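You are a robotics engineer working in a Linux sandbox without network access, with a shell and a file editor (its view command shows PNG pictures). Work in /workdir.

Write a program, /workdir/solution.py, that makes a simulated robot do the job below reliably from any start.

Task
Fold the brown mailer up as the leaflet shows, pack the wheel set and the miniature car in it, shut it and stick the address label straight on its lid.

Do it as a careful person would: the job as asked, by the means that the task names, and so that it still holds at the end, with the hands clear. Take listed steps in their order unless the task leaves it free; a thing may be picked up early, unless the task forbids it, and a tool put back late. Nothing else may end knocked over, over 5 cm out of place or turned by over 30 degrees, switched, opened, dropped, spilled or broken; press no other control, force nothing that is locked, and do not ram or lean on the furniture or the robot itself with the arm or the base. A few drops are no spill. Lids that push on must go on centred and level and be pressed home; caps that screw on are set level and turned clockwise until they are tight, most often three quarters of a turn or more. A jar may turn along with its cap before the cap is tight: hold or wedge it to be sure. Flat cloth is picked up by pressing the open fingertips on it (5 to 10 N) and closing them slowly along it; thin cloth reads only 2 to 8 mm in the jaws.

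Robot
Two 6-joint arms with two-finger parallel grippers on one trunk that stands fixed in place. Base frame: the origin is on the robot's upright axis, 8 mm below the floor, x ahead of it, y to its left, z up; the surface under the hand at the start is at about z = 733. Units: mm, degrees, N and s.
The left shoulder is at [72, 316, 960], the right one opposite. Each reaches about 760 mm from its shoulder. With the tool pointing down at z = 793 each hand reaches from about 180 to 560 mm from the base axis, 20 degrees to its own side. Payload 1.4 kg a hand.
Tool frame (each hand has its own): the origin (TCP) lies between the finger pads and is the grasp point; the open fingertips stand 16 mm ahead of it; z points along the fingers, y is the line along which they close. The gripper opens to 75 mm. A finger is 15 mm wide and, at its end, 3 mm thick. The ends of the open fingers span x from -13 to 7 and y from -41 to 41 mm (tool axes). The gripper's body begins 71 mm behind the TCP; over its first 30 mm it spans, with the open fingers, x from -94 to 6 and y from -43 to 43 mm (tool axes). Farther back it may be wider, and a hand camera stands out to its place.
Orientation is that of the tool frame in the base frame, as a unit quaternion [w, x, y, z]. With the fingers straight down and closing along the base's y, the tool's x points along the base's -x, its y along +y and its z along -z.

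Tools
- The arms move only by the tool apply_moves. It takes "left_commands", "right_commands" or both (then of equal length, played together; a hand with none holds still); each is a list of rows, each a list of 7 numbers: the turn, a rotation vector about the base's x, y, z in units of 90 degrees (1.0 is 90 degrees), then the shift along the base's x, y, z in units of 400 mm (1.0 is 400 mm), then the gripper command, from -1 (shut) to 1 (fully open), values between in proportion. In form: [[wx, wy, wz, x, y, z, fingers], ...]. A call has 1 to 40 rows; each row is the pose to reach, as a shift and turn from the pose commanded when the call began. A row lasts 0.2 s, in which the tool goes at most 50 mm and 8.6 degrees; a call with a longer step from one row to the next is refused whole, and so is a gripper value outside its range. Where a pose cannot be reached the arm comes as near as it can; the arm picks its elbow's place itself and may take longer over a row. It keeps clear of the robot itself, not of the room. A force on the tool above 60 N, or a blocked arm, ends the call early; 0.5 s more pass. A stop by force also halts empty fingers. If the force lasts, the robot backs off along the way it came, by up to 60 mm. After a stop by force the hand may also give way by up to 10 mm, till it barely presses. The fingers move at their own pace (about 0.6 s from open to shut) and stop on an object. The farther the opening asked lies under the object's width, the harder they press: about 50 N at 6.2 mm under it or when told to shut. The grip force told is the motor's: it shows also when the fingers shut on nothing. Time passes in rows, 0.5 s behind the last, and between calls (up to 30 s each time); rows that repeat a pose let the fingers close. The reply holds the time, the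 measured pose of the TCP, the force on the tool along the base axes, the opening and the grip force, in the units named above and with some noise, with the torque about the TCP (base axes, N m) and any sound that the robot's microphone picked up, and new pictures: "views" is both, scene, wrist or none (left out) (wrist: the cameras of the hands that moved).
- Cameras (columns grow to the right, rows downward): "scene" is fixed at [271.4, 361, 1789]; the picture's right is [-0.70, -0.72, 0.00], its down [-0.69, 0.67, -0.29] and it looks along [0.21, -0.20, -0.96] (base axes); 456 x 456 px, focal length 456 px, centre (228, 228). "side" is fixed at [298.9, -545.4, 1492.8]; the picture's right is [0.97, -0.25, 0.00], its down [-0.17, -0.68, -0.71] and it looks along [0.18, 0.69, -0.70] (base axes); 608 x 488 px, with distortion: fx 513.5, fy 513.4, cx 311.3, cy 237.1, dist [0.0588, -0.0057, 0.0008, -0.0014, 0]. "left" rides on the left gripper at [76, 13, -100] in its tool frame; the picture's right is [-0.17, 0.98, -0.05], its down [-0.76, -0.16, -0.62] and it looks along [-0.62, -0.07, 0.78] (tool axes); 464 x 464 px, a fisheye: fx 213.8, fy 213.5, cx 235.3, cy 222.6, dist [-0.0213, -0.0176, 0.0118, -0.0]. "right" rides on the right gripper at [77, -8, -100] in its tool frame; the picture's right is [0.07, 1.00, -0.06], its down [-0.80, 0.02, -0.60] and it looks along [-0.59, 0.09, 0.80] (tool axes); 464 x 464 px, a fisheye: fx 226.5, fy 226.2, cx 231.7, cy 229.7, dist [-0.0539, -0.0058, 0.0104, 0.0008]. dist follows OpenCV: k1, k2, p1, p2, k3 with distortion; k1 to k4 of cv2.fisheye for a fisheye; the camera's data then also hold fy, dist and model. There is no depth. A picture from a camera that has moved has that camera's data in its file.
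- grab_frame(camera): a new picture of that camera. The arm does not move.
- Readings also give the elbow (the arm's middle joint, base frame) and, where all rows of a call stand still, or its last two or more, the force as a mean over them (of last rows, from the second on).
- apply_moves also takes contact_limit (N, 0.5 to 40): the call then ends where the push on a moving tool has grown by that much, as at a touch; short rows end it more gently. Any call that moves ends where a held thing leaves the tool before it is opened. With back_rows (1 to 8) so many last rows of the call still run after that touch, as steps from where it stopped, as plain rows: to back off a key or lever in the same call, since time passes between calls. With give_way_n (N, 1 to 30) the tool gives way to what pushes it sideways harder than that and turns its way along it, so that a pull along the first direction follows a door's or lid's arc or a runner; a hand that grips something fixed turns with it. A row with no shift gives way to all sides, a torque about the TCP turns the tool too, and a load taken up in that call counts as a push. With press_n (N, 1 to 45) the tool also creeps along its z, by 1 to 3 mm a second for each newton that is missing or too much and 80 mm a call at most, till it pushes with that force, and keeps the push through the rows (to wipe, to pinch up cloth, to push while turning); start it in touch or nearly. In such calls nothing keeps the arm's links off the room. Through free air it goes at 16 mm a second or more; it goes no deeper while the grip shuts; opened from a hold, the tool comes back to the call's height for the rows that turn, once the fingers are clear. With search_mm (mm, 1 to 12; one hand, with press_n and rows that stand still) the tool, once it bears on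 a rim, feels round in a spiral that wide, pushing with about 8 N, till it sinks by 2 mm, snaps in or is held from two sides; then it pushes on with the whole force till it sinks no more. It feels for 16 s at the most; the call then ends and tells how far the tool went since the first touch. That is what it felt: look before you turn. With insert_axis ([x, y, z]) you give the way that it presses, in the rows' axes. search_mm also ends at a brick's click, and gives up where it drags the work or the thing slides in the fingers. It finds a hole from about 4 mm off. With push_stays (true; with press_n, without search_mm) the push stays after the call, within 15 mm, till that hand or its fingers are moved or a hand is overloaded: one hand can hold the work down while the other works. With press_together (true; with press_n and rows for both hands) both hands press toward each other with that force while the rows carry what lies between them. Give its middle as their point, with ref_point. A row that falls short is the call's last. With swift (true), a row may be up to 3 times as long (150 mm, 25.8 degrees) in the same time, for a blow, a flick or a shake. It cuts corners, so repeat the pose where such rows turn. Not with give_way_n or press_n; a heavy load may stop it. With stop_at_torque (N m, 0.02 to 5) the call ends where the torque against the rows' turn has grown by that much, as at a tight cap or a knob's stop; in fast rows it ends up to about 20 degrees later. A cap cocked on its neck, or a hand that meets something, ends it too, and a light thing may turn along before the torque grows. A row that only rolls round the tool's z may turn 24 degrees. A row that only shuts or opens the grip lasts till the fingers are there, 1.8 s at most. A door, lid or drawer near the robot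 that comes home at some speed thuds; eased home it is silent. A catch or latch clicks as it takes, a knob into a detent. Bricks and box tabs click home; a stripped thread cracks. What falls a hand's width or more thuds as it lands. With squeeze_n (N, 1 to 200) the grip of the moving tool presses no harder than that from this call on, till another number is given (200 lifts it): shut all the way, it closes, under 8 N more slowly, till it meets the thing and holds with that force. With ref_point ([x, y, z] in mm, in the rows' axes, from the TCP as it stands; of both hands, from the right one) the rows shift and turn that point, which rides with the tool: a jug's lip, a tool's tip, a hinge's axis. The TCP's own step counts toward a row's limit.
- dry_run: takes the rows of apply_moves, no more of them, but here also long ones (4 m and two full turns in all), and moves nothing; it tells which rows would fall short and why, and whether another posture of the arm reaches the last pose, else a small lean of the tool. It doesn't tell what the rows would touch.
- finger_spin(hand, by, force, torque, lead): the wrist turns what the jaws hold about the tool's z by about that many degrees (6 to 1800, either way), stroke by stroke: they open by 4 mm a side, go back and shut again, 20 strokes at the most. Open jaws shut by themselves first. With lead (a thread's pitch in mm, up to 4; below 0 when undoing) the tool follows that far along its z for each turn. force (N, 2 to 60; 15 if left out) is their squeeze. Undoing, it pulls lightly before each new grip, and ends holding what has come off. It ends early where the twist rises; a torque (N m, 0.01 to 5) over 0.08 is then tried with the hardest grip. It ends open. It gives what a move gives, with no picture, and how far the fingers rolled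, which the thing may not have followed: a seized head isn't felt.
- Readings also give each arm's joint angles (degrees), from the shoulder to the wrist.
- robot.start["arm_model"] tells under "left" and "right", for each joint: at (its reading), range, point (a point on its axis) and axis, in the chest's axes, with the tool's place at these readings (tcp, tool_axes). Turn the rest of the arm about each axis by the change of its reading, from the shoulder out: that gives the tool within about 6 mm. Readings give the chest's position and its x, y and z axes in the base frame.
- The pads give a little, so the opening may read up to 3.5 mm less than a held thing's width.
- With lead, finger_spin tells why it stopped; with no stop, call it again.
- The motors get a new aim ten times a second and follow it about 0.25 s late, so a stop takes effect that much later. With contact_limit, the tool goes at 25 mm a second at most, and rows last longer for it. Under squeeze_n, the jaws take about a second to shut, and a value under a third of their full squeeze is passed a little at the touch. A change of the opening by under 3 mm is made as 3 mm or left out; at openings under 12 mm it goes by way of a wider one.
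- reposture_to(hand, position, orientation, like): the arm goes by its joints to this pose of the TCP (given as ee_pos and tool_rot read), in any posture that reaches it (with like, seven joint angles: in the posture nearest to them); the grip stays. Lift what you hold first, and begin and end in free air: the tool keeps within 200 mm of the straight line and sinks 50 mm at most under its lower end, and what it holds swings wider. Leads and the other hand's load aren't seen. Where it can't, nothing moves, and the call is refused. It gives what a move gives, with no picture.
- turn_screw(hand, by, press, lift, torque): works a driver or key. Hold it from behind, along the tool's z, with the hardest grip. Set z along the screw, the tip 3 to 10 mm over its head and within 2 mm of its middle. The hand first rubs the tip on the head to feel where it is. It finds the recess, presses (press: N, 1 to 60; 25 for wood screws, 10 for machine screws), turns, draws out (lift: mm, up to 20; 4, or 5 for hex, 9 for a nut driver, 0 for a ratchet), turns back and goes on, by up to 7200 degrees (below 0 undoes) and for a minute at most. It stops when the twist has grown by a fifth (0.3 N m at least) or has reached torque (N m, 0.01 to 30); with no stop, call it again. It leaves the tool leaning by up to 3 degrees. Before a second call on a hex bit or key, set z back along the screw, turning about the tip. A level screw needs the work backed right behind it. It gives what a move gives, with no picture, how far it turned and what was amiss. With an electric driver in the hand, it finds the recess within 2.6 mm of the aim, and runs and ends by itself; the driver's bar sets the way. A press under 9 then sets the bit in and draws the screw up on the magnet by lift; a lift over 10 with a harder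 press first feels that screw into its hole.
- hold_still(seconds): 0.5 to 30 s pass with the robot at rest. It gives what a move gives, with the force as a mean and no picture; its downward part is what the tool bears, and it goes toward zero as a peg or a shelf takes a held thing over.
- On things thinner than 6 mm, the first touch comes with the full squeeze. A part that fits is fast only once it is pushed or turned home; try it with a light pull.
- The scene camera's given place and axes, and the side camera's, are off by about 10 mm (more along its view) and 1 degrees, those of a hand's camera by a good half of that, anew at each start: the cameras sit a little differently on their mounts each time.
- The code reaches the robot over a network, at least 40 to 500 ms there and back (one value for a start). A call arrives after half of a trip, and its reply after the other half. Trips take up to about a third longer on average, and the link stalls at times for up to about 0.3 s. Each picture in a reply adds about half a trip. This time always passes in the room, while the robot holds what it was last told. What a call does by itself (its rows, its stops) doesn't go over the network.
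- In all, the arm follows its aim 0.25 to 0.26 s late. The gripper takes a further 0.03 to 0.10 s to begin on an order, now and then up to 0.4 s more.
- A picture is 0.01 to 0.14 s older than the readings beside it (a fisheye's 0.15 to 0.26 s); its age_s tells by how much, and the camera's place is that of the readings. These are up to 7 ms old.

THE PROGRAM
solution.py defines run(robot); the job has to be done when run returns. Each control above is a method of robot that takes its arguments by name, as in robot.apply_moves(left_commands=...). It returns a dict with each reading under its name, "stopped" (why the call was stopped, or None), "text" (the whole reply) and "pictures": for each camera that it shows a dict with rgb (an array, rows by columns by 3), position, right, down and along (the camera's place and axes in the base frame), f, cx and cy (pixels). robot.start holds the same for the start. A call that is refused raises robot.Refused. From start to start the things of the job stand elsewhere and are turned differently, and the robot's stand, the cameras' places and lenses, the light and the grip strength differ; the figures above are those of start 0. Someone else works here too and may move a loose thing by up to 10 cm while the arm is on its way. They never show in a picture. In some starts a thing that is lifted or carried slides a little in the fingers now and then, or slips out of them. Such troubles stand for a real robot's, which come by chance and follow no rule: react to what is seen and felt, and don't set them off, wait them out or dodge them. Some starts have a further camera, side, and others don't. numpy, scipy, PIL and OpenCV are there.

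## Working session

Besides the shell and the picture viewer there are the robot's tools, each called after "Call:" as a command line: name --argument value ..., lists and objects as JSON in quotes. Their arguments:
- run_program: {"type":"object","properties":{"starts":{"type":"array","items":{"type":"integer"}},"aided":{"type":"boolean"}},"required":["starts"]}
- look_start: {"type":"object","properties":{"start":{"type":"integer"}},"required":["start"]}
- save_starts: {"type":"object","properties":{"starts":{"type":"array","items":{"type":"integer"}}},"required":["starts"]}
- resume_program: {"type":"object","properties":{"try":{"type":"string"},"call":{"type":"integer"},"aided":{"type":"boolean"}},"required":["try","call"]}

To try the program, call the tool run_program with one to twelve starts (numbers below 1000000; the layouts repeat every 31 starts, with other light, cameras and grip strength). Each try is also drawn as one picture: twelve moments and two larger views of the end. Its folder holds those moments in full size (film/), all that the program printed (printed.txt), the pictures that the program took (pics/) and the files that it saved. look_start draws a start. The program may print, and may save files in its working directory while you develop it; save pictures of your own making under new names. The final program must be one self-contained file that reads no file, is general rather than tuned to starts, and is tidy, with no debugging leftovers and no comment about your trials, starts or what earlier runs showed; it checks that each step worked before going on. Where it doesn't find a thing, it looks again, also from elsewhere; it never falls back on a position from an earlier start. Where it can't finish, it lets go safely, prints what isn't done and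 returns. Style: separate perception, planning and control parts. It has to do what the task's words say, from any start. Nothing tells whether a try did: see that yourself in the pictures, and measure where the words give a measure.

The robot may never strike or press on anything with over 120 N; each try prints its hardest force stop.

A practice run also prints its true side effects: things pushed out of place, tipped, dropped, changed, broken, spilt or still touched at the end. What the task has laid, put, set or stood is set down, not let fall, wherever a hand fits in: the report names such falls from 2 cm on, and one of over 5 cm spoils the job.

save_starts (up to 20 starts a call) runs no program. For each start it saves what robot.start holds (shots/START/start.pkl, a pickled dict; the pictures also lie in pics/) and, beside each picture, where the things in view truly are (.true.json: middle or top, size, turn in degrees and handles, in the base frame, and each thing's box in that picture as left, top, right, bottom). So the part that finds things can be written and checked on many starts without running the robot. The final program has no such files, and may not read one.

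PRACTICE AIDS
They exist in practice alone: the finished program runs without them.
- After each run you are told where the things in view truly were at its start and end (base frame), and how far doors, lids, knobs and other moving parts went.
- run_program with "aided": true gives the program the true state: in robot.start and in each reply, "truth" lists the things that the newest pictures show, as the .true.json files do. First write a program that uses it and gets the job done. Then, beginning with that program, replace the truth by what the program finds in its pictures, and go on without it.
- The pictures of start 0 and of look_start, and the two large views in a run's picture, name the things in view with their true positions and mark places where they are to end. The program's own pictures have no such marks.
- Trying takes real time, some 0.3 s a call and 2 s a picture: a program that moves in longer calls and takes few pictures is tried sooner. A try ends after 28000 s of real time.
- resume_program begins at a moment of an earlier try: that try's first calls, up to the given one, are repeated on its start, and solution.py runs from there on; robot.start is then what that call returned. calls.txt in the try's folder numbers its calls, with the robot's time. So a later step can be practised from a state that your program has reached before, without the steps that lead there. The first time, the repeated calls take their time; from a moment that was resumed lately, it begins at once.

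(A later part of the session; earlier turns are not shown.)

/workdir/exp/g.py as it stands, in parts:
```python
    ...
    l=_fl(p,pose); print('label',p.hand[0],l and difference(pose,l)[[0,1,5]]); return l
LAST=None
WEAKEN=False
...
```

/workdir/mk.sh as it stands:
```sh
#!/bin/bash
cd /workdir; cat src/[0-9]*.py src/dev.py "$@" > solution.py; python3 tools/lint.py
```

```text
truly, parts that move: brown mailer right wall top turns from 90 (shut) to 0 (open) degrees: 0 at the start, -0.6 to 98.1 on the way, 91 at the end; brown mailer right inner wall turns from 90 (shut) to 0 (open) degrees: 0 at the start, -0.3 to 109.7 on the way, 88.4 at the end; brown mailer right outer wall turns from 90 (shut) to 0 (open) degrees: -0 at the start, -0.2 to 90.6 on the way, 89.6 at the end; brown mailer right front ear turns from 90 (shut) to 0 (open) degrees: -0 at the start, -70.9 to 172 on the way, 89.6 at the end; brown mailer right back ear turns from 90 (shut) to 0 (open) degrees: 0 at the start, -55 to 167.4 on the way, 89.5 at the end; brown mailer left front ear turns from 90 (shut) to 0 (open) degrees: -0 at the start, -70.9 to 171.9 on the way, 89.5 at the end; brown mailer front wall turns from 90 (shut) to 0 (open) degrees: 0 at the start, 0 to 158.8 on the way, 90.4 at the end; brown mailer left outer wall turns from 90 (shut) to 0 (open) degrees: -0 at the start, -0.1 to 90.7 on the way, 89.6 at the end
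Backing off: the left hand did not get to its place
Stopped: the miniature car was not found. Not done: packing the goods, bending the flap and the wings, shutting the lid, sticking the label on, smoothing the label down straight.

start 313: the program ran to its end; ended at 1517 s after 558 calls; force stops 1, the hardest at 75 N; side effects: none; picture: runs/136_start313/film.png
truly, at the start (base frame, mm): brown mailer middle [505.0, -25.0, 730.0], turned 13.0 degrees; wheel set middle [537.0, 382.0, 737.0], turned -73.0 degrees; brown mailer inside top [504.0, -21.0, 732.0], turned 13.0 degrees; miniature car middle [674.0, 226.0, 738.0], turned -24.0 degrees; address label middle [567.0, -339.0, 804.0], turned -70.0 degrees; brown mailer left lid wing middle [368.0, 116.0, 730.0], turned to 0.0 degrees (shut 90.0, open 0.0); brown mailer tuck flap middle [448.0, 216.0, 730.0], turned to -0.0 degrees (shut 90.0, open 0.0); brown mailer left back ear middle [380.0, 31.0, 730.0], turned to 0.0 degrees (shut 90.0, open 0.0); brown mailer lid middle [466.0, 139.0, 730.0], turned to -0.0 degrees (shut 90.0, open 0.0); brown mailer back wall middle [485.0, 58.0, 730.0], turned to -0.0 degrees (shut 90.0, open 0.0); brown mailer left wall top middle [354.0, -61.0, 730.0], turned to -0.0 degrees (shut 90.0, open 0.0); brown mailer left inner wall middle [321.0, -69.0, 730.0], turned to -0.0 degrees (shut 90.0, open 0.0); brown mailer left outer wall middle [388.0, -53.0, 730.0], turned to -0.0 degrees (shut 90.0, open 0.0); brown mailer right lid wing middle [563.0, 162.0, 730.0], turned to 0.0 degrees (shut 90.0, open 0.0); lemon jelly jar middle [486.0, -707.0, 761.0], turned -54.0 degrees; label feeder middle [607.0, -324.0, 766.0], turned -70.0 degrees
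truly, at the end (base frame, mm): brown mailer middle [417.0, 83.0, 730.0], turned -92.0 degrees; wheel set middle [412.0, 62.0, 740.0], turned 178.0 degrees; brown mailer inside top [421.0, 83.0, 732.0], turned -92.0 degrees; miniature car middle [425.0, 121.0, 741.0], turned -2.0 degrees; address label middle [418.0, 85.0, 793.0], turned -92.0 degrees; crate cover middle [63.0, 792.0, 807.0], its own corners [[-166.0, 468.0, 809.0], [331.0, 516.0, 808.0], [292.0, 1114.0, 808.0], [-206.0, 1066.0, 808.0]], 100% lying open; lemon jelly jar middle [486.0, -707.0, 761.0], turned -54.0 degrees; brown mailer left wall top middle [420.0, 168.0, 793.0], turned to 92.7 degrees (shut 90.0, open 0.0); brown mailer left front ear middle [390.0, 169.0, 761.0], turned to 89.5 degrees (shut 90.0, open 0.0); brown mailer left outer wall middle [420.0, 172.0, 762.0], turned to 89.6 degrees (shut 90.0, open 0.0); brown mailer left inner wall middle [420.0, 164.0, 762.0], turned to 86.7 degrees (shut 90.0, open 0.0)
truly, parts that move: brown mailer left lid wing turns from 90 (shut) to 0 (open) degrees: 0 at the start, -7.6 to 160.6 on the way, 93 at the end; brown mailer tuck flap turns from 90 (shut) to 0 (open) degrees: -0 at the start, -55 to 123 on the way, 88.2 at the end; brown mailer left back ear turns from 90 (shut) to 0 (open) degrees: 0 at the start, -49.1 to 167.2 on the way, 89.5 at the end; brown mailer lid turns from 90 (shut) to 0 (open) degrees: -0 at the start, -26.2 to 91.5 on the way, 91.4 at the end; brown mailer back wall turns from 90 (shut) to 0 (open) degrees: -0 at the start, -0 to 152.3 on the way, 91.1 at the end; brown mailer left wall top turns from 90 (shut) to 0 (open) degrees: -0 at the start, -0 to 97.7 on the way, 92.7 at the end; brown mailer left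 inner wall turns from 90 (shut) to 0 (open) degrees: -0 at the start, -0 to 99 on the way, 86.7 at the end; brown mailer left outer wall turns from 90 (shut) to 0 (open) degrees: -0 at the start, -0.1 to 90.7 on the way, 89.6 at the end
Backing off: stopped in row 23 (left hand): the force on the tool passed its limit at 75 N (the readings are from after the stop); the commanded pose is now the measured one

start 314: the program ran to its end; ended at 1345 s after 534 calls; force stops 0; side effects: none; picture: runs/136_start314/film.png
truly, at the start (base frame, mm): brown mailer middle [443.0, -83.0, 720.0], turned 84.0 degrees; wheel set middle [380.0, 141.0, 727.0], turned -25.0 degrees; brown mailer inside top [439.0, -83.0, 722.0], turned 84.0 degrees; miniature car middle [541.0, 326.0, 728.0], turned 157.0 degrees; address label middle [382.0, -356.0, 794.0], turned -125.0 degrees; brown mailer right lid wing middle [286.0, 35.0, 720.0], turned to 0.0 degrees (shut 90.0, open 0.0); brown mailer right back ear middle [372.0, 34.0, 720.0], turned to 0.0 degrees (shut 90.0, open 0.0); brown mailer left back ear middle [348.0, -182.0, 720.0], turned to 0.0 degrees (shut 90.0, open 0.0); brown mailer right wall top middle [460.0, 70.0, 720.0], turned to 0.0 degrees (shut 90.0, open 0.0); brown mailer right inner wall middle [464.0, 104.0, 720.0], turned to 0.0 degrees (shut 90.0, open 0.0); brown mailer right outer wall middle [456.0, 36.0, 720.0], turned to -0.0 degrees (shut 90.0, open 0.0); brown mailer left lid wing middle [264.0, -165.0, 720.0], turned to 0.0 degrees (shut 90.0, open 0.0); brown mailer left outer wall middle [430.0, -203.0, 720.0], turned to -0.0 degrees (shut 90.0, open 0.0); brown mailer left wall top middle [426.0, -237.0, 720.0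], turned to 0.0 degrees (shut 90.0, open 0.0); brown mailer left inner wall middle [422.0, -271.0, 720.0], turned to 0.0 degrees (shut 90.0, open 0.0); brown mailer lid middle [275.0, -65.0, 720.0], turned to -0.0 degrees (shut 90.0, open 0.0)
truly, at the end (base frame, mm): brown mailer middle [420.0, 92.0, 720.0], turned -91.0 degrees; wheel set middle [417.0, 72.0, 730.0], turned 1.0 degrees; brown mailer inside top [424.0, 92.0, 722.0], turned -91.0 degrees; miniature car middle [415.0, 127.0, 731.0], turned 179.0 degrees; address label middle [421.0, 93.0, 783.0], turned -91.0 degrees; label feeder middle [417.0, -381.0, 756.0], turned -125.0 degrees; lemon jelly jar middle [280.0, -738.0, 751.0], turned -107.0 degrees; grape jelly jar middle [421.0, -659.0, 751.0], turned -60.0 degrees; cherry jelly jar middle [336.0, -785.0, 751.0], turned -94.0 degrees; peach jelly jar middle [557.0, -603.0, 751.0], turned -62.0 degrees; mint jelly jar middle [426.0, -787.0, 751.0], turned -43.0 degrees; crate cover middle [60.0, 833.0, 797.0], its own corners [[-199.0, 532.0, 799.0], [300.0, 532.0, 798.0], [319.0, 1132.0, 798.0], [-181.0, 1132.0, 798.0]], 100% lying open; brown mailer left wall top middle [421.0, 177.0, 783.0], turned to 90.1 degrees (shut 90.0, open 0.0); brown mailer left front ear middle [391.0, 178.0, 751.0], turned to 89.6 degrees (shut 90.0, open 0.0); brown mailer left outer wall middle [421.0, 181.0, 752.0], turned to 89.6 degrees (shut 90.0, open 0.0); brown mailer left inner wall middle [421.0, 174.0, 752.0], turned to 89.2 degrees (shut 90.0, open 0.0)
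truly, parts that move: brown mailer right lid wing turns from 90 (shut) to 0 (open) degrees: 0 at the start, 0 to 161.5 on the way, 94.2 at the end; brown mailer right back ear turns from 90 (shut) to 0 (open) degrees: 0 at the start, -51.7 to 169.9 on the way, 89.9 at the end; brown mailer left back ear turns from 90 (shut) to 0 (open) degrees: 0 at the start, -51.7 to 166.5 on the way, 89.5 at the end; brown mailer right wall top turns from 90 (shut) to 0 (open) degrees: 0 at the start, 0 to 94.5 on the way, 93.3 at the end; brown mailer right inner wall turns from 90 (shut) to 0 (open) degrees: 0 at the start, -0.3 to 110.2 on the way, 86 at the end; brown mailer right outer wall turns from 90 (shut) to 0 (open) degrees: -0 at the start, -0.1 to 90.7 on the way, 89.6 at the end; brown mailer left lid wing turns from 90 (shut) to 0 (open) degrees: 0 at the start, -4.3 to 160.7 on the way, 92.5 at the end; brown mailer left outer wall turns from 90 (shut) to 0 (open) degrees: -0 at the start, -0.1 to 90.7 on the way, 89.6 at the end

start 315: the program ran to its end; ended at 1290 s after 514 calls; force stops 0; side effects: none; picture: runs/136_start315/film.png
truly, at the start (base frame, mm): brown mailer middle [388.0, 44.0, 722.0], turned -102.0 degrees; wheel set middle [570.0, 194.0, 730.0], turned -36.0 degrees; brown mailer inside top [392.0, 44.0, 723.0], turned -102.0 degrees; miniature car middle [314.0, 295.0, 730.0], turned -91.0 degrees; address label middle [550.0, -240.0, 796.0], turned -88.0 degrees; brown mailer right front ear middle [284.0, -45.0, 722.0], turned to -0.0 degrees (shut 90.0, open 0.0); brown mailer right outer wall middle [363.0, -73.0, 722.0], turned to -0.0 degrees (shut 90.0, open 0.0); brown mailer right wall top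 middle [356.0, -107.0, 722.0], turned to 0.0 degrees (shut 90.0, open 0.0); brown mailer right inner wall middle [349.0, -141.0, 722.0], turned to 0.0 degrees (shut 90.0, open 0.0); brown mailer left front ear middle [329.0, 168.0, 722.0], turned to -0.0 degrees (shut 90.0, open 0.0); brown mailer front wall middle [305.0, 62.0, 722.0], turned to 0.0 degrees (shut 90.0, open 0.0); brown mailer left outer wall middle [413.0, 162.0, 722.0], turned to -0.0 degrees (shut 90.0, open 0.0); brown mailer left wall top middle [420.0, 196.0, 722.0], turned to 0.0 degrees (shut 90.0, open 0.0); brown mailer right back ear middle [447.0, -79.0, 722.0], turned to 0.0 degrees (shut 90.0, open 0.0); brown mailer left inner wall middle [427.0, 229.0, 722.0], turned to 0.0 degrees (shut 90.0, open 0.0); brown mailer back wall middle [471.0, 27.0, 722.0], turned to -0.0 degrees (shut 90.0, open 0.0)
truly, at the end (base frame, mm): brown mailer middle [423.0, 96.0, 722.0], turned -89.0 degrees; wheel set middle [420.0, 75.0, 733.0], turned 0.0 degrees; brown mailer inside top [427.0, 96.0, 723.0], turned -89.0 degrees; address label middle [423.0, 96.0, 784.0], turned -89.0 degrees; lemon jelly jar middle [348.0, -677.0, 752.0], turned -58.0 degrees; grape jelly jar middle [438.0, -675.0, 752.0], turned -109.0 degrees; cherry jelly jar middle [351.0, -762.0, 752.0], turned -92.0 degrees; mint jelly jar middle [440.0, -760.0, 752.0], turned -41.0 degrees; brown mailer left wall top middle [422.0, 181.0, 785.0], turned to 89.4 degrees (shut 90.0, open 0.0); brown mailer left front ear middle [392.0, 181.0, 752.0], turned to 89.5 degrees (shut 90.0, open 0.0); jelly jar lid middle [529.0, -692.0, 726.0], turned -89.0 degrees; brown mailer left outer wall middle [422.0, 185.0, 754.0], turned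 to 89.6 degrees (shut 90.0, open 0.0); brown mailer left inner wall middle [422.0, 178.0, 754.0], turned to 90.0 degrees (shut 90.0, open 0.0); peach jelly jar middle [596.0, -607.0, 752.0], turned -27.0 degrees; brown mailer left lid wing middle [423.0, 172.0, 760.0], turned to 93.7 degrees (shut 90.0, open 0.0); brown mailer left back ear middle [451.0, 182.0, 752.0], turned to 89.5 degrees (shut 90.0, open 0.0)
truly, parts that move: brown mailer right front ear turns from 90 (shut) to 0 (open) degrees: -0 at the start, -69.6 to 171.9 on the way, 89.5 at the end; brown mailer right outer wall turns from 90 (shut) to 0 (open) degrees: -0 at the start, -0.1 to 90.6 on the way, 89.6 at the end; brown mailer right wall top turns from 90 (shut) to 0 (open) degrees: 0 at the start, 0 to 98.1 on the way, 90.5 at the end; brown mailer right inner wall turns from 90 (shut) to 0 (open) degrees: 0 at the start, -0.4 to 107.1 on the way, 88.9 at the end; brown mailer left front ear turns from 90 (shut) to 0 (open) degrees: -0 at the start, -69.6 to 171.9 on the way, 89.5 at the end; brown mailer front wall turns from 90 (shut) to 0 (open) degrees: 0 at the start, 0 to 158.5 on the way, 89.3 at the end; brown mailer left outer wall turns from 90 (shut) to 0 (open) degrees: -0 at the start, -0.1 to 90.7 on the way, 89.6 at the end; brown mailer left wall top turns from 90 (shut) to 0 (open) degrees: 0 at the start, 0 to 91.7 on the way, 89.4 at the end

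start 316: the program ran to its end; ended at 1324 s after 529 calls; force stops 0; side effects: none; picture: runs/136_start316/film.png
truly, at the start (base frame, mm): brown mailer middle [502.0, -43.0, 728.0], turned 12.0 degrees; wheel set middle [430.0, 364.0, 735.0], turned -134.0 degrees; brown mailer inside top [502.0, -39.0, 729.0], turned 12.0 degrees; miniature car middle [316.0, 298.0, 736.0], turned -117.0 degrees; address label middle [560.0, -313.0, 801.0], turned -107.0 degrees; brown mailer left lid wing middle [370.0, 102.0, 728.0], turned to 0.0 degrees (shut 90.0, open 0.0); brown mailer tuck flap middle [452.0, 200.0, 728.0], turned to -0.0 degrees (shut 90.0, open 0.0); brown mailer lid middle [468.0, 122.0, 728.0], turned to -0.0 degrees (shut 90.0, open 0.0); brown mailer left back ear middle [379.0, 17.0, 728.0], turned to 0.0 degrees (shut 90.0, open 0.0); brown mailer back wall middle [485.0, 40.0, 728.0], turned to -0.0 degrees (shut 90.0, open 0.0); brown mailer left inner wall middle [317.0, -81.0, 728.0], turned to 0.0 degrees (shut 90.0, open 0.0); brown mailer left wall top middle [351.0, -74.0, 728.0], turned to 0.0 degrees (shut 90.0, open 0.0); brown mailer right lid wing middle [566.0, 143.0, 728.0], turned to 0.0 degrees (shut 90.0, open 0.0); brown mailer left outer wall middle [385.0, -67.0, 728.0], turned to -0.0 degrees (shut 90.0, open 0.0); brown mailer left front ear middle [413.0, -147.0, 728.0], turned to -0.0 degrees (shut 90.0, open 0.0); brown mailer right back ear middle [592.0, 61.0, 728.0], turned to 0.0 degrees (shut 90.0, open 0.0)
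truly, at the end (base frame, mm): brown mailer middle [411.0, 93.0, 728.0], turned -90.0 degrees; wheel set middle [405.0, 70.0, 738.0], turned 180.0 degrees; brown mailer inside top [415.0, 93.0, 729.0], turned -90.0 degrees; miniature car middle [403.0, 129.0, 739.0], turned 179.0 degrees; address label middle [411.0, 94.0, 790.0], turned -91.0 degrees; lemon jelly jar middle [430.0, -716.0, 758.0], turned -55.0 degrees; crate cover middle [26.0, 789.0, 805.0], its own corners [[-207.0, 468.0, 807.0], [291.0, 509.0, 805.0], [259.0, 1108.0, 805.0], [-239.0, 1067.0, 805.0]], 100% lying open; brown mailer left wall top middle [411.0, 178.0, 791.0], turned to 89.0 degrees (shut 90.0, open 0.0); brown mailer left front ear middle [381.0, 178.0, 758.0], turned to 89.5 degrees (shut 90.0, open 0.0); grape jelly jar middle [520.0, -710.0, 758.0], turned -106.0 degrees; cherry jelly jar middle [436.0, -801.0, 758.0], turned -89.0 degrees; brown mailer left outer wall middle [411.0, 181.0, 759.0], turned to 89.6 degrees (shut 90.0, open 0.0); brown mailer left inner wall middle [411.0, 174.0, 760.0], turned to 90.3 degrees (shut 90.0, open 0.0); brown mailer left lid wing middle [412.0, 169.0, 765.0], turned to 93.2 degrees (shut 90.0, open 0.0); peach jelly jar middle [591.0, -597.0, 758.0], turned -19.0 degrees; brown mailer left back ear middle [440.0, 178.0, 757.0], turned to 89.5 degrees (shut 90.0, open 0.0)
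truly, parts that move: brown mailer left lid wing turns from 90 (shut) to 0 (open) degrees: 0 at the start, -4.5 to 162.3 on the way, 93.2 at the end; brown mailer tuck flap turns from 90 (shut) to 0 (open) degrees: -0 at the start, -56.6 to 123.4 on the way, 88.3 at the end; brown mailer lid turns from 90 (shut) to 0 (open) degrees: -0 at the start, -24.9 to 91.5 on the way, 91.3 at the end; brown mailer left back ear turns from 90 (shut) to 0 (open) degrees: 0 at the start, -53.5 to 168.4 on the way, 89.5 at the end; brown mailer back wall turns from 90 (shut) to 0 (open) degrees: -0 at the start, -0 to 153.5 on the way, 91.2 at the end; brown mailer left inner wall turns from 90 (shut) to 0 (open) degrees: 0 at the start, -0.4 to 133.1 on the way, 90.3 at the end; brown mailer left wall top turns from 90 (shut) to 0 (open) degrees: 0 at the start, 0 to 90.9 on the way, 89 at the end; brown mailer right lid wing turns from 90 (shut) to 0 (open) degrees: 0 at the start, 0 to 161.6 on the way, 94.2 at the end

start 317: the program ran to its end; ended at 1303 s after 516 calls; force stops 0; side effects: none; picture: runs/136_start317/film.png
truly, at the start (base frame, mm): brown mailer middle [486.0, 136.0, 719.0], turned -70.0 degrees; wheel set middle [420.0, 431.0, 726.0], turned -83.0 degrees; brown mailer inside top [489.0, 138.0, 721.0], turned -70.0 degrees; miniature car middle [621.0, 387.0, 729.0], turned -155.0 degrees; address label middle [699.0, -38.0, 793.0], turned -77.0 degrees; brown mailer left front ear middle [370.0, 210.0, 719.0], turned to -0.0 degrees (shut 90.0, open 0.0); brown mailer left inner wall middle [421.0, 314.0, 719.0], turned to 0.0 degrees (shut 90.0, open 0.0); brown mailer left wall top middle [433.0, 282.0, 719.0],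 turned to 0.0 degrees (shut 90.0, open 0.0); brown mailer left outer wall middle [444.0, 249.0, 719.0], turned to -0.0 degrees (shut 90.0, open 0.0); brown mailer right front ear middle [444.0, 6.0, 719.0], turned to -0.0 degrees (shut 90.0, open 0.0); brown mailer front wall middle [406.0, 108.0, 719.0], turned to 0.0 degrees (shut 90.0, open 0.0); brown mailer left back ear middle [527.0, 267.0, 719.0], turned to 0.0 degrees (shut 90.0, open 0.0); brown mailer right outer wall middle [527.0, 24.0, 719.0], turned to -0.0 degrees (shut 90.0, open 0.0); brown mailer right wall top middle [539.0, -9.0, 719.0], turned to 0.0 degrees (shut 90.0, open 0.0); brown mailer right inner wall middle [550.0, -41.0, 719.0], turned to 0.0 degrees (shut 90.0, open 0.0); brown mailer back wall middle [566.0, 166.0, 719.0], turned to -0.0 degrees (shut 90.0, open 0.0)
truly, at the end (base frame, mm): brown mailer middle [410.0, 97.0, 719.0], turned -89.0 degrees; wheel set middle [407.0, 73.0, 729.0], turned 165.0 degrees; brown mailer inside top [414.0, 97.0, 721.0], turned -89.0 degrees; miniature car middle [406.0, 133.0, 732.0], turned 180.0 degrees; address label middle [411.0, 96.0, 788.0], turned -89.0 degrees; lemon jelly jar middle [542.0, -570.0, 750.0], turned -76.0 degrees; brown mailer left wall top middle [410.0, 182.0, 782.0], turned to 89.0 degrees (shut 90.0, open 0.0); brown mailer left front ear middle [379.0, 182.0, 750.0], turned to 89.5 degrees (shut 90.0, open 0.0); brown mailer left outer wall middle [410.0, 186.0, 751.0], turned to 89.6 degrees (shut 90.0, open 0.0); brown mailer left lid wing middle [409.0, 173.0, 763.0], turned to 93.0 degrees (shut 90.0, open 0.0); brown mailer left inner wall middle [410.0, 179.0, 751.0], turned to 90.4 degrees (shut 90.0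, open 0.0); grape jelly jar middle [600.0, -520.0, 750.0], turned -119.0 degrees
truly, parts that move: brown mailer left front ear turns from 90 (shut) to 0 (open) degrees: -0 at the start, -74.1 to 172 on the way, 89.5 at the end; brown mailer left inner wall turns from 90 (shut) to 0 (open) degrees: 0 at the start, 0 to 110.6 on the way, 90.4 at the end; brown mailer left wall top turns from 90 (shut) to 0 (open) degrees: 0 at the start, 0 to 93.5 on the way, 89 at the end; brown mailer left outer wall turns from 90 (shut) to 0 (open) degrees: -0 at the start, -0.1 to 90.7 on the way, 89.6 at the end; brown mailer right front ear turns from 90 (shut) to 0 (open) degrees: -0 at the start, -74.1 to 172 on the way, 90 at the end; brown mailer front wall turns from 90 (shut) to 0 (open) degrees: 0 at the start, 0 to 159.8 on the way, 89.3 at the end; brown mailer left back ear turns from 90 (shut) to 0 (open) degrees: 0 at the start, -60.3 to 166.5 on the way, 89.5 at the end; brown mailer right outer wall turns from 90 (shut) to 0 (open) degrees: -0 at the start, -0.1 to 90.6 on the way, 89.6 at the end

start 318: the program ran to its end; ended at 1329 s after 526 calls; force stops 0; side effects: none; picture: runs/136_start318/film.png
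truly, at the start (base frame, mm): brown mailer middle [442.0, -12.0, 719.0], turned -100.0 degrees; wheel set middle [705.0, 207.0, 727.0], turned -59.0 degrees; brown mailer inside top [446.0, -13.0, 721.0], turned -100.0 degrees; miniature car middle [430.0, 376.0, 728.0], turned 141.0 degrees; address label middle [439.0, -373.0, 793.0], turned -86.0 degrees; brown mailer right front ear middle [341.0, -105.0, 719.0], turned to -0.0 degrees (shut 90.0, open 0.0); brown mailer left front ear middle [378.0, 109.0, 719.0], turned to -0.0 degrees (shut 90.0, open 0.0); brown mailer right wall top middle [416.0, -165.0, 719.0], turned to 0.0 degrees (shut 90.0, open 0.0); brown mailer right outer wall middle [422.0, -131.0, 719.0], turned to -0.0 degrees (shut 90.0, open 0.0); brown mailer right inner wall middle [410.0, -199.0, 719.0], turned to 0.0 degrees (shut 90.0, open 0.0); brown mailer front wall middle [359.0, 2.0, 719.0], turned to 0.0 degrees (shut 90.0, open 0.0); brown mailer left wall top middle [469.0, 140.0, 719.0], turned to 0.0 degrees (shut 90.0, open 0.0); brown mailer left outer wall middle [463.0, 106.0, 719.0], turned to -0.0 degrees (shut 90.0, open 0.0); brown mailer left inner wall middle [474.0, 174.0, 719.0], turned to 0.0 degrees (shut 90.0, open 0.0); brown mailer right back ear middle [506.0, -134.0, 719.0], turned to 0.0 degrees (shut 90.0, open 0.0); brown mailer back wall middle [526.0, -27.0, 719.0], turned to -0.0 degrees (shut 90.0, open 0.0)
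truly, at the end (base frame, mm): brown mailer middle [415.0, 97.0, 719.0], turned -90.0 degrees; wheel set middle [412.0, 74.0, 730.0], turned -1.0 degrees; brown mailer inside top [419.0, 97.0, 721.0], turned -90.0 degrees; miniature car middle [411.0, 133.0, 731.0], turned 179.0 degrees; address label middle [415.0, 97.0, 782.0], turned -90.0 degrees; lemon jelly jar middle [378.0, -688.0, 750.0], turned -66.0 degrees; label feeder middle [482.0, -370.0, 755.0], turned -86.0 degrees; grape jelly jar middle [479.0, -663.0, 750.0], turned -55.0 degrees; crate cover middle [109.0, 832.0, 797.0], its own corners [[-139.0, 521.0, 798.0], [361.0, 540.0, 797.0], [357.0, 1140.0, 797.0], [-143.0, 1121.0, 797.0]], 100% lying open; cherry jelly jar middle [445.0, -775.0, 750.0], turned -92.0 degrees; brown mailer left wall top middle [415.0, 182.0, 783.0], turned to 88.5 degrees (shut 90.0, open 0.0); brown mailer left front ear middle [385.0, 182.0, 750.0], turned to 89.5 degrees (shut 90.0, open 0.0); brown mailer left outer wall middle [415.0, 186.0, 751.0], turned to 89.6 degrees (shut 90.0, open 0.0); brown mailer left inner wall middle [415.0, 178.0, 752.0], turned to 90.9 degrees (shut 90.0, open 0.0); brown mailer left lid wing middle [416.0, 173.0, 757.0], turned to 92.9 degrees (shut 90.0, open 0.0)
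truly, parts that move: brown mailer right front ear turns from 90 (shut) to 0 (open) degrees: -0 at the start, -71.9 to 172 on the way, 89.9 at the end; brown mailer left front ear turns from 90 (shut) to 0 (open) degrees: -0 at the start, -71.9 to 172 on the way, 89.5 at the end; brown mailer right wall top turns from 90 (shut) to 0 (open) degrees: 0 at the start, 0 to 94 on the way, 92.8 at the end; brown mailer right outer wall turns from 90 (shut) to 0 (open) degrees: -0 at the start, -0.4 to 90.6 on the way, 89.6 at the end; brown mailer right inner wall turns from 90 (shut) to 0 (open) degrees: 0 at the start, 0 to 121.4 on the way, 86.5 at the end; brown mailer front wall turns from 90 (shut) to 0 (open) degrees: 0 at the start, 0 to 159.2 on the way, 89.2 at the end; brown mailer left wall top turns from 90 (shut) to 0 (open) degrees: 0 at the start, -2.9 to 90.9 on the way, 88.5 at the end; brown mailer left outer wall turns from 90 (shut) to 0 (open) degrees: -0 at the start, -1.6 to 90.5 on the way, 89.6 at the end

start 319: the program ran to its end; ended at 1519 s after 538 calls; force stops 0; side effects: none; picture: runs/136_start319/film.png
truly, at the start (base frame, mm): brown mailer middle [429.0, 7.0, 728.0], turned -118.0 degrees; wheel set middle [565.0, 249.0, 736.0], turned 174.0 degrees; brown mailer inside top [432.0, 5.0, 730.0], turned -118.0 degrees; miniature car middle [377.0, 277.0, 737.0], turned 66.0 degrees; address label middle [524.0, -388.0, 802.0], turned -67.0 degrees; brown mailer right wall top middle [356.0, -130.0, 728.0], turned to 0.0 degrees (shut 90.0, open 0.0); brown mailer right outer wall middle [373.0, -99.0, 728.0], turned to -0.0 degrees (shut 90.0, open 0.0); brown mailer right front ear middle [304.0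, -50.0, 728.0], turned to -0.0 degrees (shut 90.0, open 0.0); brown mailer right inner wall middle [340.0, -160.0, 728.0], turned to 0.0 degrees (shut 90.0, open 0.0); brown mailer right back ear middle [452.0, -128.0, 728.0], turned to 0.0 degrees (shut 90.0, open 0.0); brown mailer front wall middle [354.0, 46.0, 728.0], turned to 0.0 degrees (shut 90.0, open 0.0); brown mailer back wall middle [504.0, -33.0, 728.0], turned to -0.0 degrees (shut 90.0, open 0.0); brown mailer right lid wing middle [531.0, -161.0, 728.0], turned to 0.0 degrees (shut 90.0, open 0.0); brown mailer left front ear middle [406.0, 142.0, 728.0], turned to -0.0 degrees (shut 90.0, open 0.0); brown mailer lid middle [578.0, -72.0, 728.0], turned to -0.0 degrees (shut 90.0, open 0.0); brown mailer left outer wall middle [485.0, 113.0, 728.0], turned to -0.0 degrees (shut 90.0, open 0.0)
truly, at the end (base frame, mm): brown mailer middle [430.0, 157.0, 728.0], turned -80.0 degrees; wheel set middle [434.0, 137.0, 739.0], turned -170.0 degrees; brown mailer inside top [434.0, 158.0, 730.0], turned -80.0 degrees; miniature car middle [424.0, 192.0, 740.0], turned 9.0 degrees; address label middle [429.0, 156.0, 791.0], turned -80.0 degrees; lemon jelly jar middle [247.0, -729.0, 759.0], turned -69.0 degrees; grape jelly jar middle [336.0, -744.0, 759.0], turned -120.0 degrees; peach jelly jar middle [434.0, -700.0, 759.0], turned -86.0 degrees; brown mailer left wall top middle [416.0, 241.0, 792.0], turned to 89.9 degrees (shut 90.0, open 0.0); crate cover middle [203.0, 829.0, 806.0], its own corners [[-98.0, 570.0, 807.0], [396.0, 495.0, 806.0], [504.0, 1085.0, 806.0], [10.0, 1160.0, 806.0]], 100% lying open; brown mailer left front ear middle [386.0, 236.0, 759.0], turned to 89.5 degrees (shut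 90.0, open 0.0); cherry jelly jar middle [233.0, -813.0, 759.0], turned -103.0 degrees; brown mailer left outer wall middle [415.0, 244.0, 760.0], turned to 89.6 degrees (shut 90.0, open 0.0); brown mailer left inner wall middle [417.0, 237.0, 761.0], turned to 89.4 degrees (shut 90.0, open 0.0); brown mailer left lid wing middle [419.0, 232.0, 766.0], turned to 93.7 degrees (shut 90.0, open 0.0); brown mailer left back ear middle [445.0, 246.0, 758.0], turned to 89.5 degrees (shut 90.0, open 0.0)
truly, parts that move: brown mailer right wall top turns from 90 (shut) to 0 (open) degrees: 0 at the start, 0 to 91.8 on the way, 90.7 at the end; brown mailer right outer wall turns from 90 (shut) to 0 (open) degrees: -0 at the start, -0.1 to 90.6 on the way, 89.6 at the end; brown mailer right front ear turns from 90 (shut) to 0 (open) degrees: -0 at the start, -71.7 to 172 on the way, 89.9 at the end; brown mailer right inner wall turns from 90 (shut) to 0 (open) degrees: 0 at the start, -0.4 to 132.3 on the way, 88.6 at the end; brown mailer right back ear turns from 90 (shut) to 0 (open) degrees: 0 at the start, -50.5 to 165.8 on the way, 89.9 at the end; brown mailer front wall turns from 90 (shut) to 0 (open) degrees: 0 at the start, 0 to 159.1 on the way, 89.2 at the end; brown mailer back wall turns from 90 (shut) to 0 (open) degrees: -0 at the start, -0 to 152.7 on the way, 91.2 at the end; brown mailer right lid wing turns from 90 (shut) to 0 (open) degrees: 0 at the start, 0 to 160.5 on the way, 93.8 at the end
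Backing off: stopped in row 5 (left hand): the held thing left the tool; the commanded pose is now the measured one
```

```bash
cd /workdir; md5sum solution.py; ls runs/136_start311 runs/136_start311/pics | tr '\n' ' '; cat runs/136_start311/calls.txt | cut -c1-160 | tail -14; grep -n "" runs/136_start312/calls.txt | sed -n '368,400p' | cut -c1-200; ls runs/136_start312/pics | tail -30 | grep png | tr '\n' ' '; cat src/dev.py | head -60
```

```text
99b8389c3e7f2efb8773233d43cbe9b9  solution.py
runs/136_start311: calls.txt film film.png pics printed.txt solution.py  runs/136_start311/pics: 000_left.json 000_left.png 000_right.json 000_right.png 000_scene.json 000_scene.png 000_side.json 000_side.png 002_right.json 002_right.png 005_right.json 005_right.png 006_right.json 006_right.png 008_right.json 008_right.png 009_right.json 009_right.png 011_right.json 011_right.png 012_right.json 012_right.png 014_right.json 014_right.png 017_left.json 017_left.png 018_left.json 018_left.png 020_left.json 020_left.png 021_left.json 021_left.png 023_left.json 023_left.png 024_left.json 024_left.png 026_left.json 026_left.png 027_left.json 027_left.png 029_right.json 029_right.png 030_left.json 030_left.png 032_left.json 032_left.png 033_left.json 033_left.png 035_left.json 035_left.png 036_left.json 036_left.png 038_left.json 038_left.png 18 56.9 s apply_moves
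19 61.8 s apply_moves
20 65.8 s apply_moves
21 82.3 s apply_moves
22 84.8 s apply_moves
23 87.8 s apply_moves
24 90.4 s apply_moves
25 93.2 s apply_moves
26 96.4 s apply_moves
27 97.4 s apply_moves
28 99.1 s apply_moves
29 102.9 s apply_moves
30 104.5 s apply_moves
31 107.4 s apply_moves
368:368 1054.8 s apply_moves
369:369 1056.1 s apply_moves
370:370 1057.6 s apply_moves
371:371 1060.2 s apply_moves
372:372 1064.8 s apply_moves
373:373 1068.5 s apply_moves
374:374 1071.4 s apply_moves
375:375 1073.5 s apply_moves
376:376 1076.2 s apply_moves
377:377 1079.9 s apply_moves
378:378 1082.4 s apply_moves
379:379 1086.7 s apply_moves
380:380 1091.2 s apply_moves
381:381 1093.4 s apply_moves
382:382 1095.3 s apply_moves
383:383 1098.3 s apply_moves
384:384 1101.5 s apply_moves
385:385 1103.3 s apply_moves
386:386 1104.9 s apply_moves
387:387 1108.3 s apply_moves
388:388 1112.1 s apply_moves
389:389 1114.9 s apply_moves
390:390 1118.6 s apply_moves
391:391 1121.5 s apply_moves
392:392 1124.7 s apply_moves
393:393 1128.2 s apply_moves
394:394 1132.5 s apply_moves
395:395 1137.0 s apply_moves
396:396 1138.7 s apply_moves
397:397 1143.3 s apply_moves
398:398 1147.0 s apply_moves
399:399 1149.8 s apply_moves
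400:400 1153.5 s apply_moves
430_left.png 440_left.png 441_left.png 442_left.png 443_left.png 444_left.png 445_left.png 446_left.png 450_left.png 451_left.png 453_left.png 454_left.png 455_left.png 456_left.png 457_left.png 
# ---- practice harness -------------------------------------------------------------------------------
import pickle, os, sys, time, io, contextlib, traceback
np.set_printoptions(precision=1, suppress=True, linewidth=220)
SHORT={'back wall':'B','front wall':'F','lid':'lid','tuck flap':'flap'}
for _n,_s in (('left','l'),('right','r')):
    SHORT.update({_n+' back ear':_s+'be',_n+' front ear':_s+'fe',_n+' outer wall':_s+'O',_n+' wall top':_s+'T',_n+' inner wall':_s+'I',_n+' lid wing':_s+'W'})
def truth_of(reply):
    T={t['name']:t for t in reply.get('truth',[])}
    ang={SHORT[n[13:]]:t['now'] for n,t in T.items() if 'now' in t and n[13:] in SHORT}
    return T,ang
def truth_line(reply):
    T,ang=truth_of(reply); m=T.get('brown mailer')
    return ('box %s %.0f t%d '%([int(x) for x in m['centre']],m['yaw'],m.get('tilt',0)) if m else '')+' '.join('%s=%.0f'%(k,ang[k]) for k in SHORT.values() if abs(ang.get(k,0))>=1)
class Tap:
    def __init__(s,robot):
        s._r=robot; s.said=''; s.when=0; s.start=robot.start; s.Refused=robot.Refused; s.n=0; s.last=s.moved=robot.start; s.nmoved=0; s.f=open('calls.pkl','wb'); pickle.dump(('start',{},robot.start),s.f)
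    def __getattr__(s,name):
        def call(**kw):
            r=getattr(s._r,name)(**kw); s.n+=1; s.last=r
            if 'left_ee_pos' in r: s.moved=r; s.nmoved=s.n
            pickle.dump((name,kw,r),s.f); s.f.flush()
            extra=[l for l in r['text'].split('\n') if not l.startswith(('t:','left_','right_','chest','left joints allow','right joints allow','taken','stops so far'))]
            if extra and name!='dry_run' and not (extra[0][:30]==s.said and s.n<s.when+4): print('#%d'%s.n,re.sub(r', approached as far as the arm can: row \d+|the arm would |; the commanded pose.*','','; '.join(extra))[:120])
            if extra: s.said,s.when=extra[0][:30],s.n
            return r
        return call
def harness(body):
    def run(robot):
        with open('out.txt','w',buffering=1) as f, contextlib.redirect_stdout(f):
            try: body(Tap(robot))
            except Exception: print(*[l.strip()[:150] for l in traceback.format_exc(limit=-3,chain=False).split('\n')[1:] if l.strip(' ~^') and not l.startswith('    ')],sep=' | ')
    return run
def offline(arms,run):
    cal=pickle.load(open('/workdir/cal_off.pkl','rb'))
    for h in HANDS:
        x=cal[(run,h)]; arms[h].errors=ArmErrors(h,np.r_[x[:6]+x[18:24]*[0,1,1,0,0,0],x[12:18],-x[24:30],x[30:33],x[42:44],x[6:12]]); arms[h].take_reading_as_aim()
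def tool(p,x_dir,lean=(0,0,0)):
    x=unit(x_dir); return Pose(p,turn(lean)@np.array([x,np.cross(-Z,x),-Z]).T)
def true_box(reply):
    T,_=truth_of(reply); m=T['brown mailer']; a=[0];b=[m['centre'][0]+1j*m['centre'][1]]
    for k,v in {'back wall':53.5j,'front wall':-53.5j,'left outer wall':-88.3,'right outer wall':88.3}.items():
        t=T.get('brown mailer '+k)
        if t: a.append(v); b.append(t['pivot'][0]+1j*t['pivot'][1])
    a=np.array(a);b=np.array(b); yaw=m['yaw']
    if len(a)>2: yaw+=np.clip(wrap(np.degrees(np.angle(((b-b.mean())*np.conj(a-a.mean())).sum()))-yaw),-.5,.5)*.7
    c=(b-a*np.exp(1j*np.radians(yaw))).mean()
    return level_pose(c.real,c.imag,(m['centre'][2]+sum(m['foot_top_z']))/3,yaw)

import glob
def _key(r): return '%.2f_%.1f_%.1f'%(r['t'],r['left_ee_pos'][0],r['right_ee_pos'][1])
class _P(pickle.Pickler):
    def persistent_id(s,o): return 'robot' if isinstance(o,Tap) else ('cls:'+o.__name__ if isinstance(o,type) and globals().get(o.__name__) is o and o.__module__==Pose.__module__ else None)
class _U(pickle.Unpickler):
    def persistent_load(s,i): return s.robot if i=='robot' else globals()[i[4:]]
def checkpoint(robot,name,state):
    with open('ck_%s.pkl'%_key(robot.moved),'wb') as f: _P(f).dump((name,robot.nmoved,state))
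    print('== checkpoint',name,'call',robot.nmoved,'t=%.0f'%robot.moved['t'])
def restore(robot):
    if robot.start['t']==0: return None,None
```

```bash
cd /workdir && sed -n 1,100p src/54_goods.py
```

```text
# =====================================================================================================
# Planning: the goods and the label
# =====================================================================================================

PACKING_LEAN, GRASP_HEIGHT = 30.0, 7.0
PACKING_PLACES = {WHEEL_SET: 24.0, CAR: -34.0}
OPEN_BOX = Block(Pose(), (190, 120, 70)), Block(Pose(HALF_DEPTH * Y), (260, 60, 230))


class Grasp:
    """The left fingers across a good, leaning along it toward the camera's side."""

    def __init__(self, good, yaw, lean, roll=0.0, off_centre=0.0):
        self.lean, self.opening = lean, min(OPEN, good.size[1] + 28)
        self.fits_box = lean >= PACKING_LEAN and not off_centre
        tip = pointing((off_centre - 3, 0, GRASP_HEIGHT + abs(sin(roll)) * self.opening / 3), X, (lean, 0))
        self.hold = Pose(tip.p, turn(roll * X) @ tip.R)
        self.pose = level_pose(*good.pose.p, yaw) @ self.hold


def plan_grasp(arm, good, others, reserve, blocked):
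    """The squarest grasp with reach and room that is unlike the blocked ones, one that fits into the box first; or None."""
    options = [(abs(lean - PACKING_LEAN) + 100 * (lean < PACKING_LEAN) + abs(skew) + 2 * abs(roll) + 9 * abs(off_centre),
                good.pose.yaw + flip + skew, lean, roll, off_centre) for lean, flip, skew, roll, off_centre
               in product((0, 10, 20, 30, 36, 42, 48), (0, 180), (0, -8, 8, -16, 16), (0, -5, 5, -10, 10), (0, -22, 22))]
    for _, *option in sorted(options):
        grasp = Grasp(good, *option)
        if any(np.all(grasp.pose.gap(pose) < vec(12, 15)) for pose in blocked):
            continue
        if all(arm.reserves(grasp.pose.shifted(w * Z)).min() > reserve for w in (0, 50)):
            for grasp.opening in (grasp.opening, good.size[1] + 14):
                hull = grasp.pose @ np.vstack([gripper_hull(grasp.opening), CAMERA_HULL])
                if all(other.distance(hull).min() > 2 for other in others):
                    return grasp
    return None


def straddle_good(grasp):
    return [Move(LEFT, [Step(grasp.pose.shifted(60 * Z), grasp.opening)], FAST), Move(LEFT, [grasp.pose], BRISK, rest=1)]


def grip_good(grasp):
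    return [Move(LEFT, [Step(grasp.pose, 0)], rest=5, squeeze_n=20)]


def lower_good(path, goal):
    return [Move(LEFT, path, BRISK, carrying=True), Move(LEFT, [goal.shifted(2 * Z)], rest=1, carrying=True),
            Move(LEFT, [Step(goal, 0, -3 * Z)], rest=1)]


def leave_good(pose, width):
    """The open fingers slide down along the good, in case it clings to one; above it they shut, to show that they are empty."""
    eased, above = pose.shifted(2 * Z), pose.shifted(40 * Z)
    return [Move(LEFT, [eased], rest=2), Move(LEFT, [Step(eased, min(OPEN, width + 12))], rest=3, snap=True, squeeze_n=FULL_SQUEEZE),
            Move(LEFT, [Step(pose.shifted(-3 * Z), push=-4 * Z)], rest=2), Move(LEFT, [pose, pose.shifted(20 * Z)], CREEP),
            Move(LEFT, [above], rest=1), Move(LEFT, [Step(above, 0)], rest=5, snap=True, squeeze_n=20)]


def packing_pose(u, grasp):
    return level_pose(u, 1.3 * (grasp.lean - PACKING_LEAN) - 4, CARD, -90) @ grasp.hold


def way_into_box(start, inside):
    """In the box's frame: from before the box over its front wall, from elsewhere round its left end and over the end wall."""
    u, v, _ = start.p
    if u > -170 and v < 0:
        out, over = [(u, v, 100)], [(u / 2, -80, 100)]
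    else:
        out, over = [(min(u, -230), v, 40)] if v > 0 else [], [(-210, -10, 60), (-160, -15, 92)]
    over += [(inside.p[0], -15, 92), inside.p + 45 * Z]
    return [start.shifted(33 * Z), *[Pose(point, start.R) for point in out], *[Pose(point, inside.R) for point in over]]


def rake(good):
    """Draws a good that can't be grasped toward the left shoulder, or pushes it off if it lies too near."""
    homeward = (arm_foot(LEFT) - good.pose.p) * (1, 1, 0)
    way, lean = (unit(homeward), 50) if np.linalg.norm(homeward) > 400 else (-unit(homeward), 20)
    behind = np.max((good.pose.p - good.footprint()) @ way)
    tip = pointing(good.pose.p - (behind + 24) * way + 6 * Z, np.cross(Z, homeward), lean * way)
    return [Move(LEFT, [Step(tip.shifted(45 * Z), 0)], FAST), Move(LEFT, [tip, tip.shifted(110 * way)]),
            Move(LEFT, [tip.shifted(100 * way + 60 * Z)], BRISK)]


LABEL_PLACE = Pose((0, 0, 63))
PINCH_POINT = vec(0, -27, 0)
LABEL_VIEWS = [pointing((-76 * cos(side), 9 - 76 * sin(side), w), (cos(side), sin(side))) for w in (170, 200, 235) for side in (-50, -90, -20)]
BESIDE_LABEL = [Move(LEFT, [Step(pointing((-230, 60, 190), (1, -1)), 0)], FAST)]


class Pinch:
    """The right fingers on the label's free end: the camera on one side, the hand swung aside in the plane of the jaws.

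    Its moves are given in the frame of the label as it lies flat, on the feeder or on the lid.
    """

    def __init__(self, side, swing, tilt):
        self.tilt, self.lowest = tilt, 12 + 0.3 * max(side * swing, 0)
        self.awkwardness = abs(swing) / 3 + tilt / 2 - 2 * side
```

View /workdir/runs/136_start312/film.png

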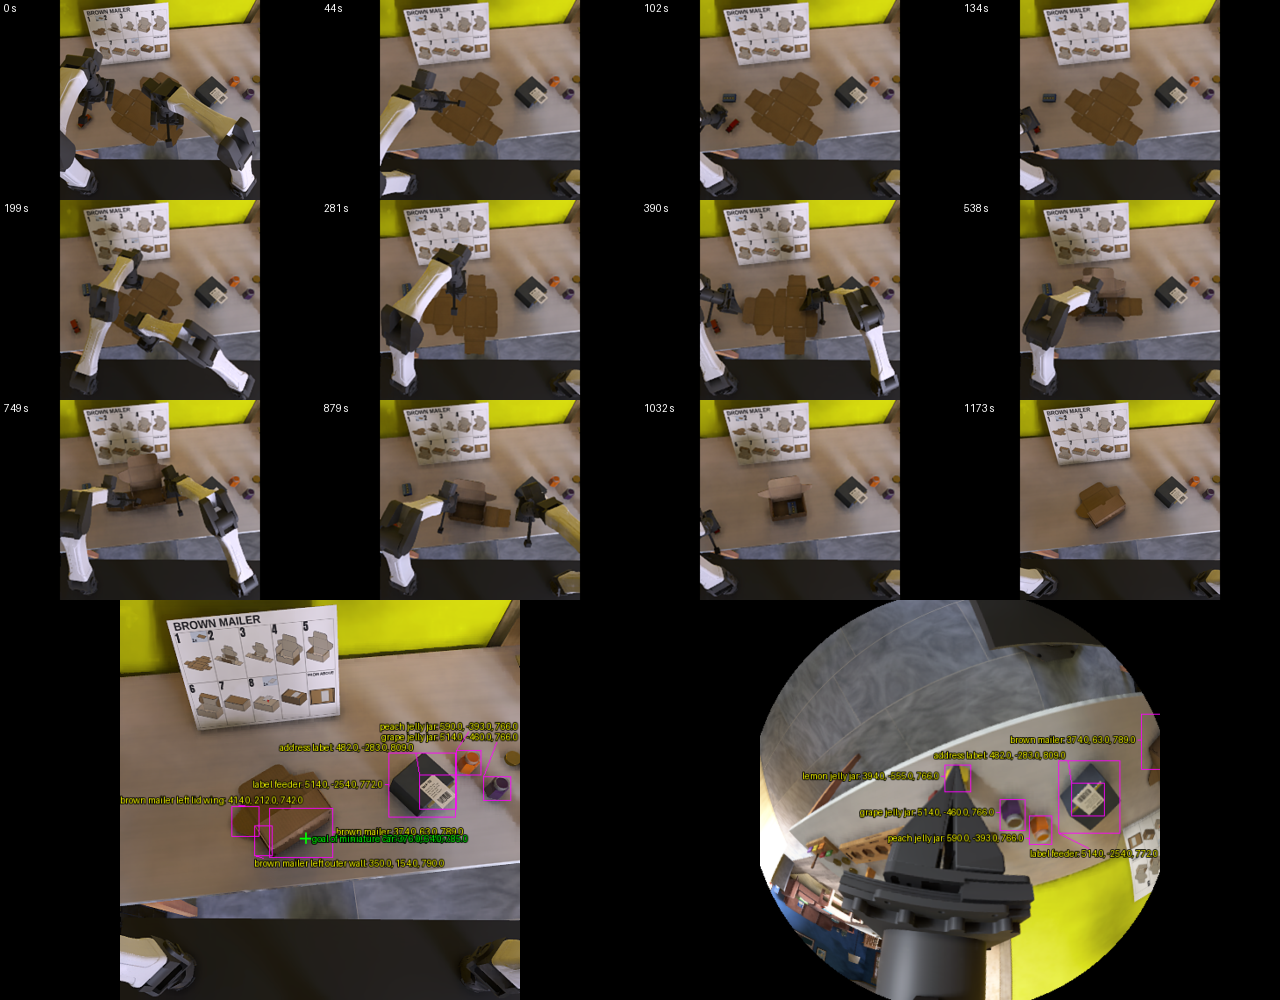

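```bash
cd /workdir && ./mk.sh <(sed "s/^LAST=None/LAST='survey'/" exp/g.py); awk 'NR>=340 && NR<=385 {printf "%s:%s%s ", $1,$2,($4=="apply_moves"?"":"("$4")")}' runs/136_start312/calls.txt; echo; ls runs/136_start312/pics | grep png | tail -32 | tr '\n' ' '; cat runs/136_start312/pics/430_left.json; cat tools/mont.py
```

```text
340:983.9 341:990.4 342:992.5 343:993.8 344:995.2 345:996.9 346:998.3 347:1000.5 348:1002.2 349:1007.3 350:1008.6 351:1010.1 352:1012.8 353:1017.4 354:1021.2 355:1024.2 356:1026.5 357:1028.1 358:1032.2 359:1033.5 360:1038.7 361:1040.9 362:1042.2 363:1043.7 364:1045.6 365:1047.1 366:1049.2 367:1050.9 368:1054.8 369:1056.1 370:1057.6 371:1060.2 372:1064.8 373:1068.5 374:1071.4 375:1073.5 376:1076.2 377:1079.9 378:1082.4 379:1086.7 380:1091.2 381:1093.4 382:1095.3 383:1098.3 384:1101.5 385:1103.3 
357_right.png 358_right.png 369_right.png 381_left.png 381_right.png 383_left.png 384_left.png 386_left.png 403_left.png 404_left.png 406_left.png 423_left.png 424_left.png 426_left.png 427_left.png 428_left.png 429_left.png 430_left.png 440_left.png 441_left.png 442_left.png 443_left.png 444_left.png 445_left.png 446_left.png 450_left.png 451_left.png 453_left.png 454_left.png 455_left.png 456_left.png 457_left.png {"position": [250.3, 209.4, 1137.7], "right": [0.5172, 0.8536, 0.0626], "down": [0.4825, -0.3512, 0.8024], "along": [0.7069, -0.3848, -0.5935], "f": 223.2, "cx": 226.0, "cy": 242.3, "fy": 222.9, "dist": [-0.0485, -0.0162, 0.0074, -0.0001], "model": "fisheye", "age_s": 0.212}import sys, cv2, numpy as np
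def mont(files, cols, scale=1.0, labels=None):
    ims=[cv2.imread(f) if isinstance(f,str) else f for f in files]
    ims=[cv2.resize(i,None,fx=scale,fy=scale,interpolation=cv2.INTER_CUBIC if scale>1 else cv2.INTER_AREA) for i in ims]
    h=max(i.shape[0] for i in ims); w=max(i.shape[1] for i in ims)
    rows=(len(ims)+cols-1)//cols
    out=np.zeros((rows*h,cols*w,3),np.uint8)
    for k,i in enumerate(ims):
        r,c=divmod(k,cols); out[r*h:r*h+i.shape[0],c*w:c*w+i.shape[1]]=i
        if labels: cv2.putText(out,str(labels[k]),(c*w+4,r*h+16),0,0.55,(0,255,0),2)
    return out
if __name__=='__main__':
    o,cols,scale=sys.argv[1],int(sys.argv[2]),float(sys.argv[3])
    fs=sys.argv[4:]
    cv2.imwrite(o,mont(fs,cols,scale,[f.split('/')[-1][:-4] if not f.startswith('shots') else f.split('/')[1] for f in fs]))
```

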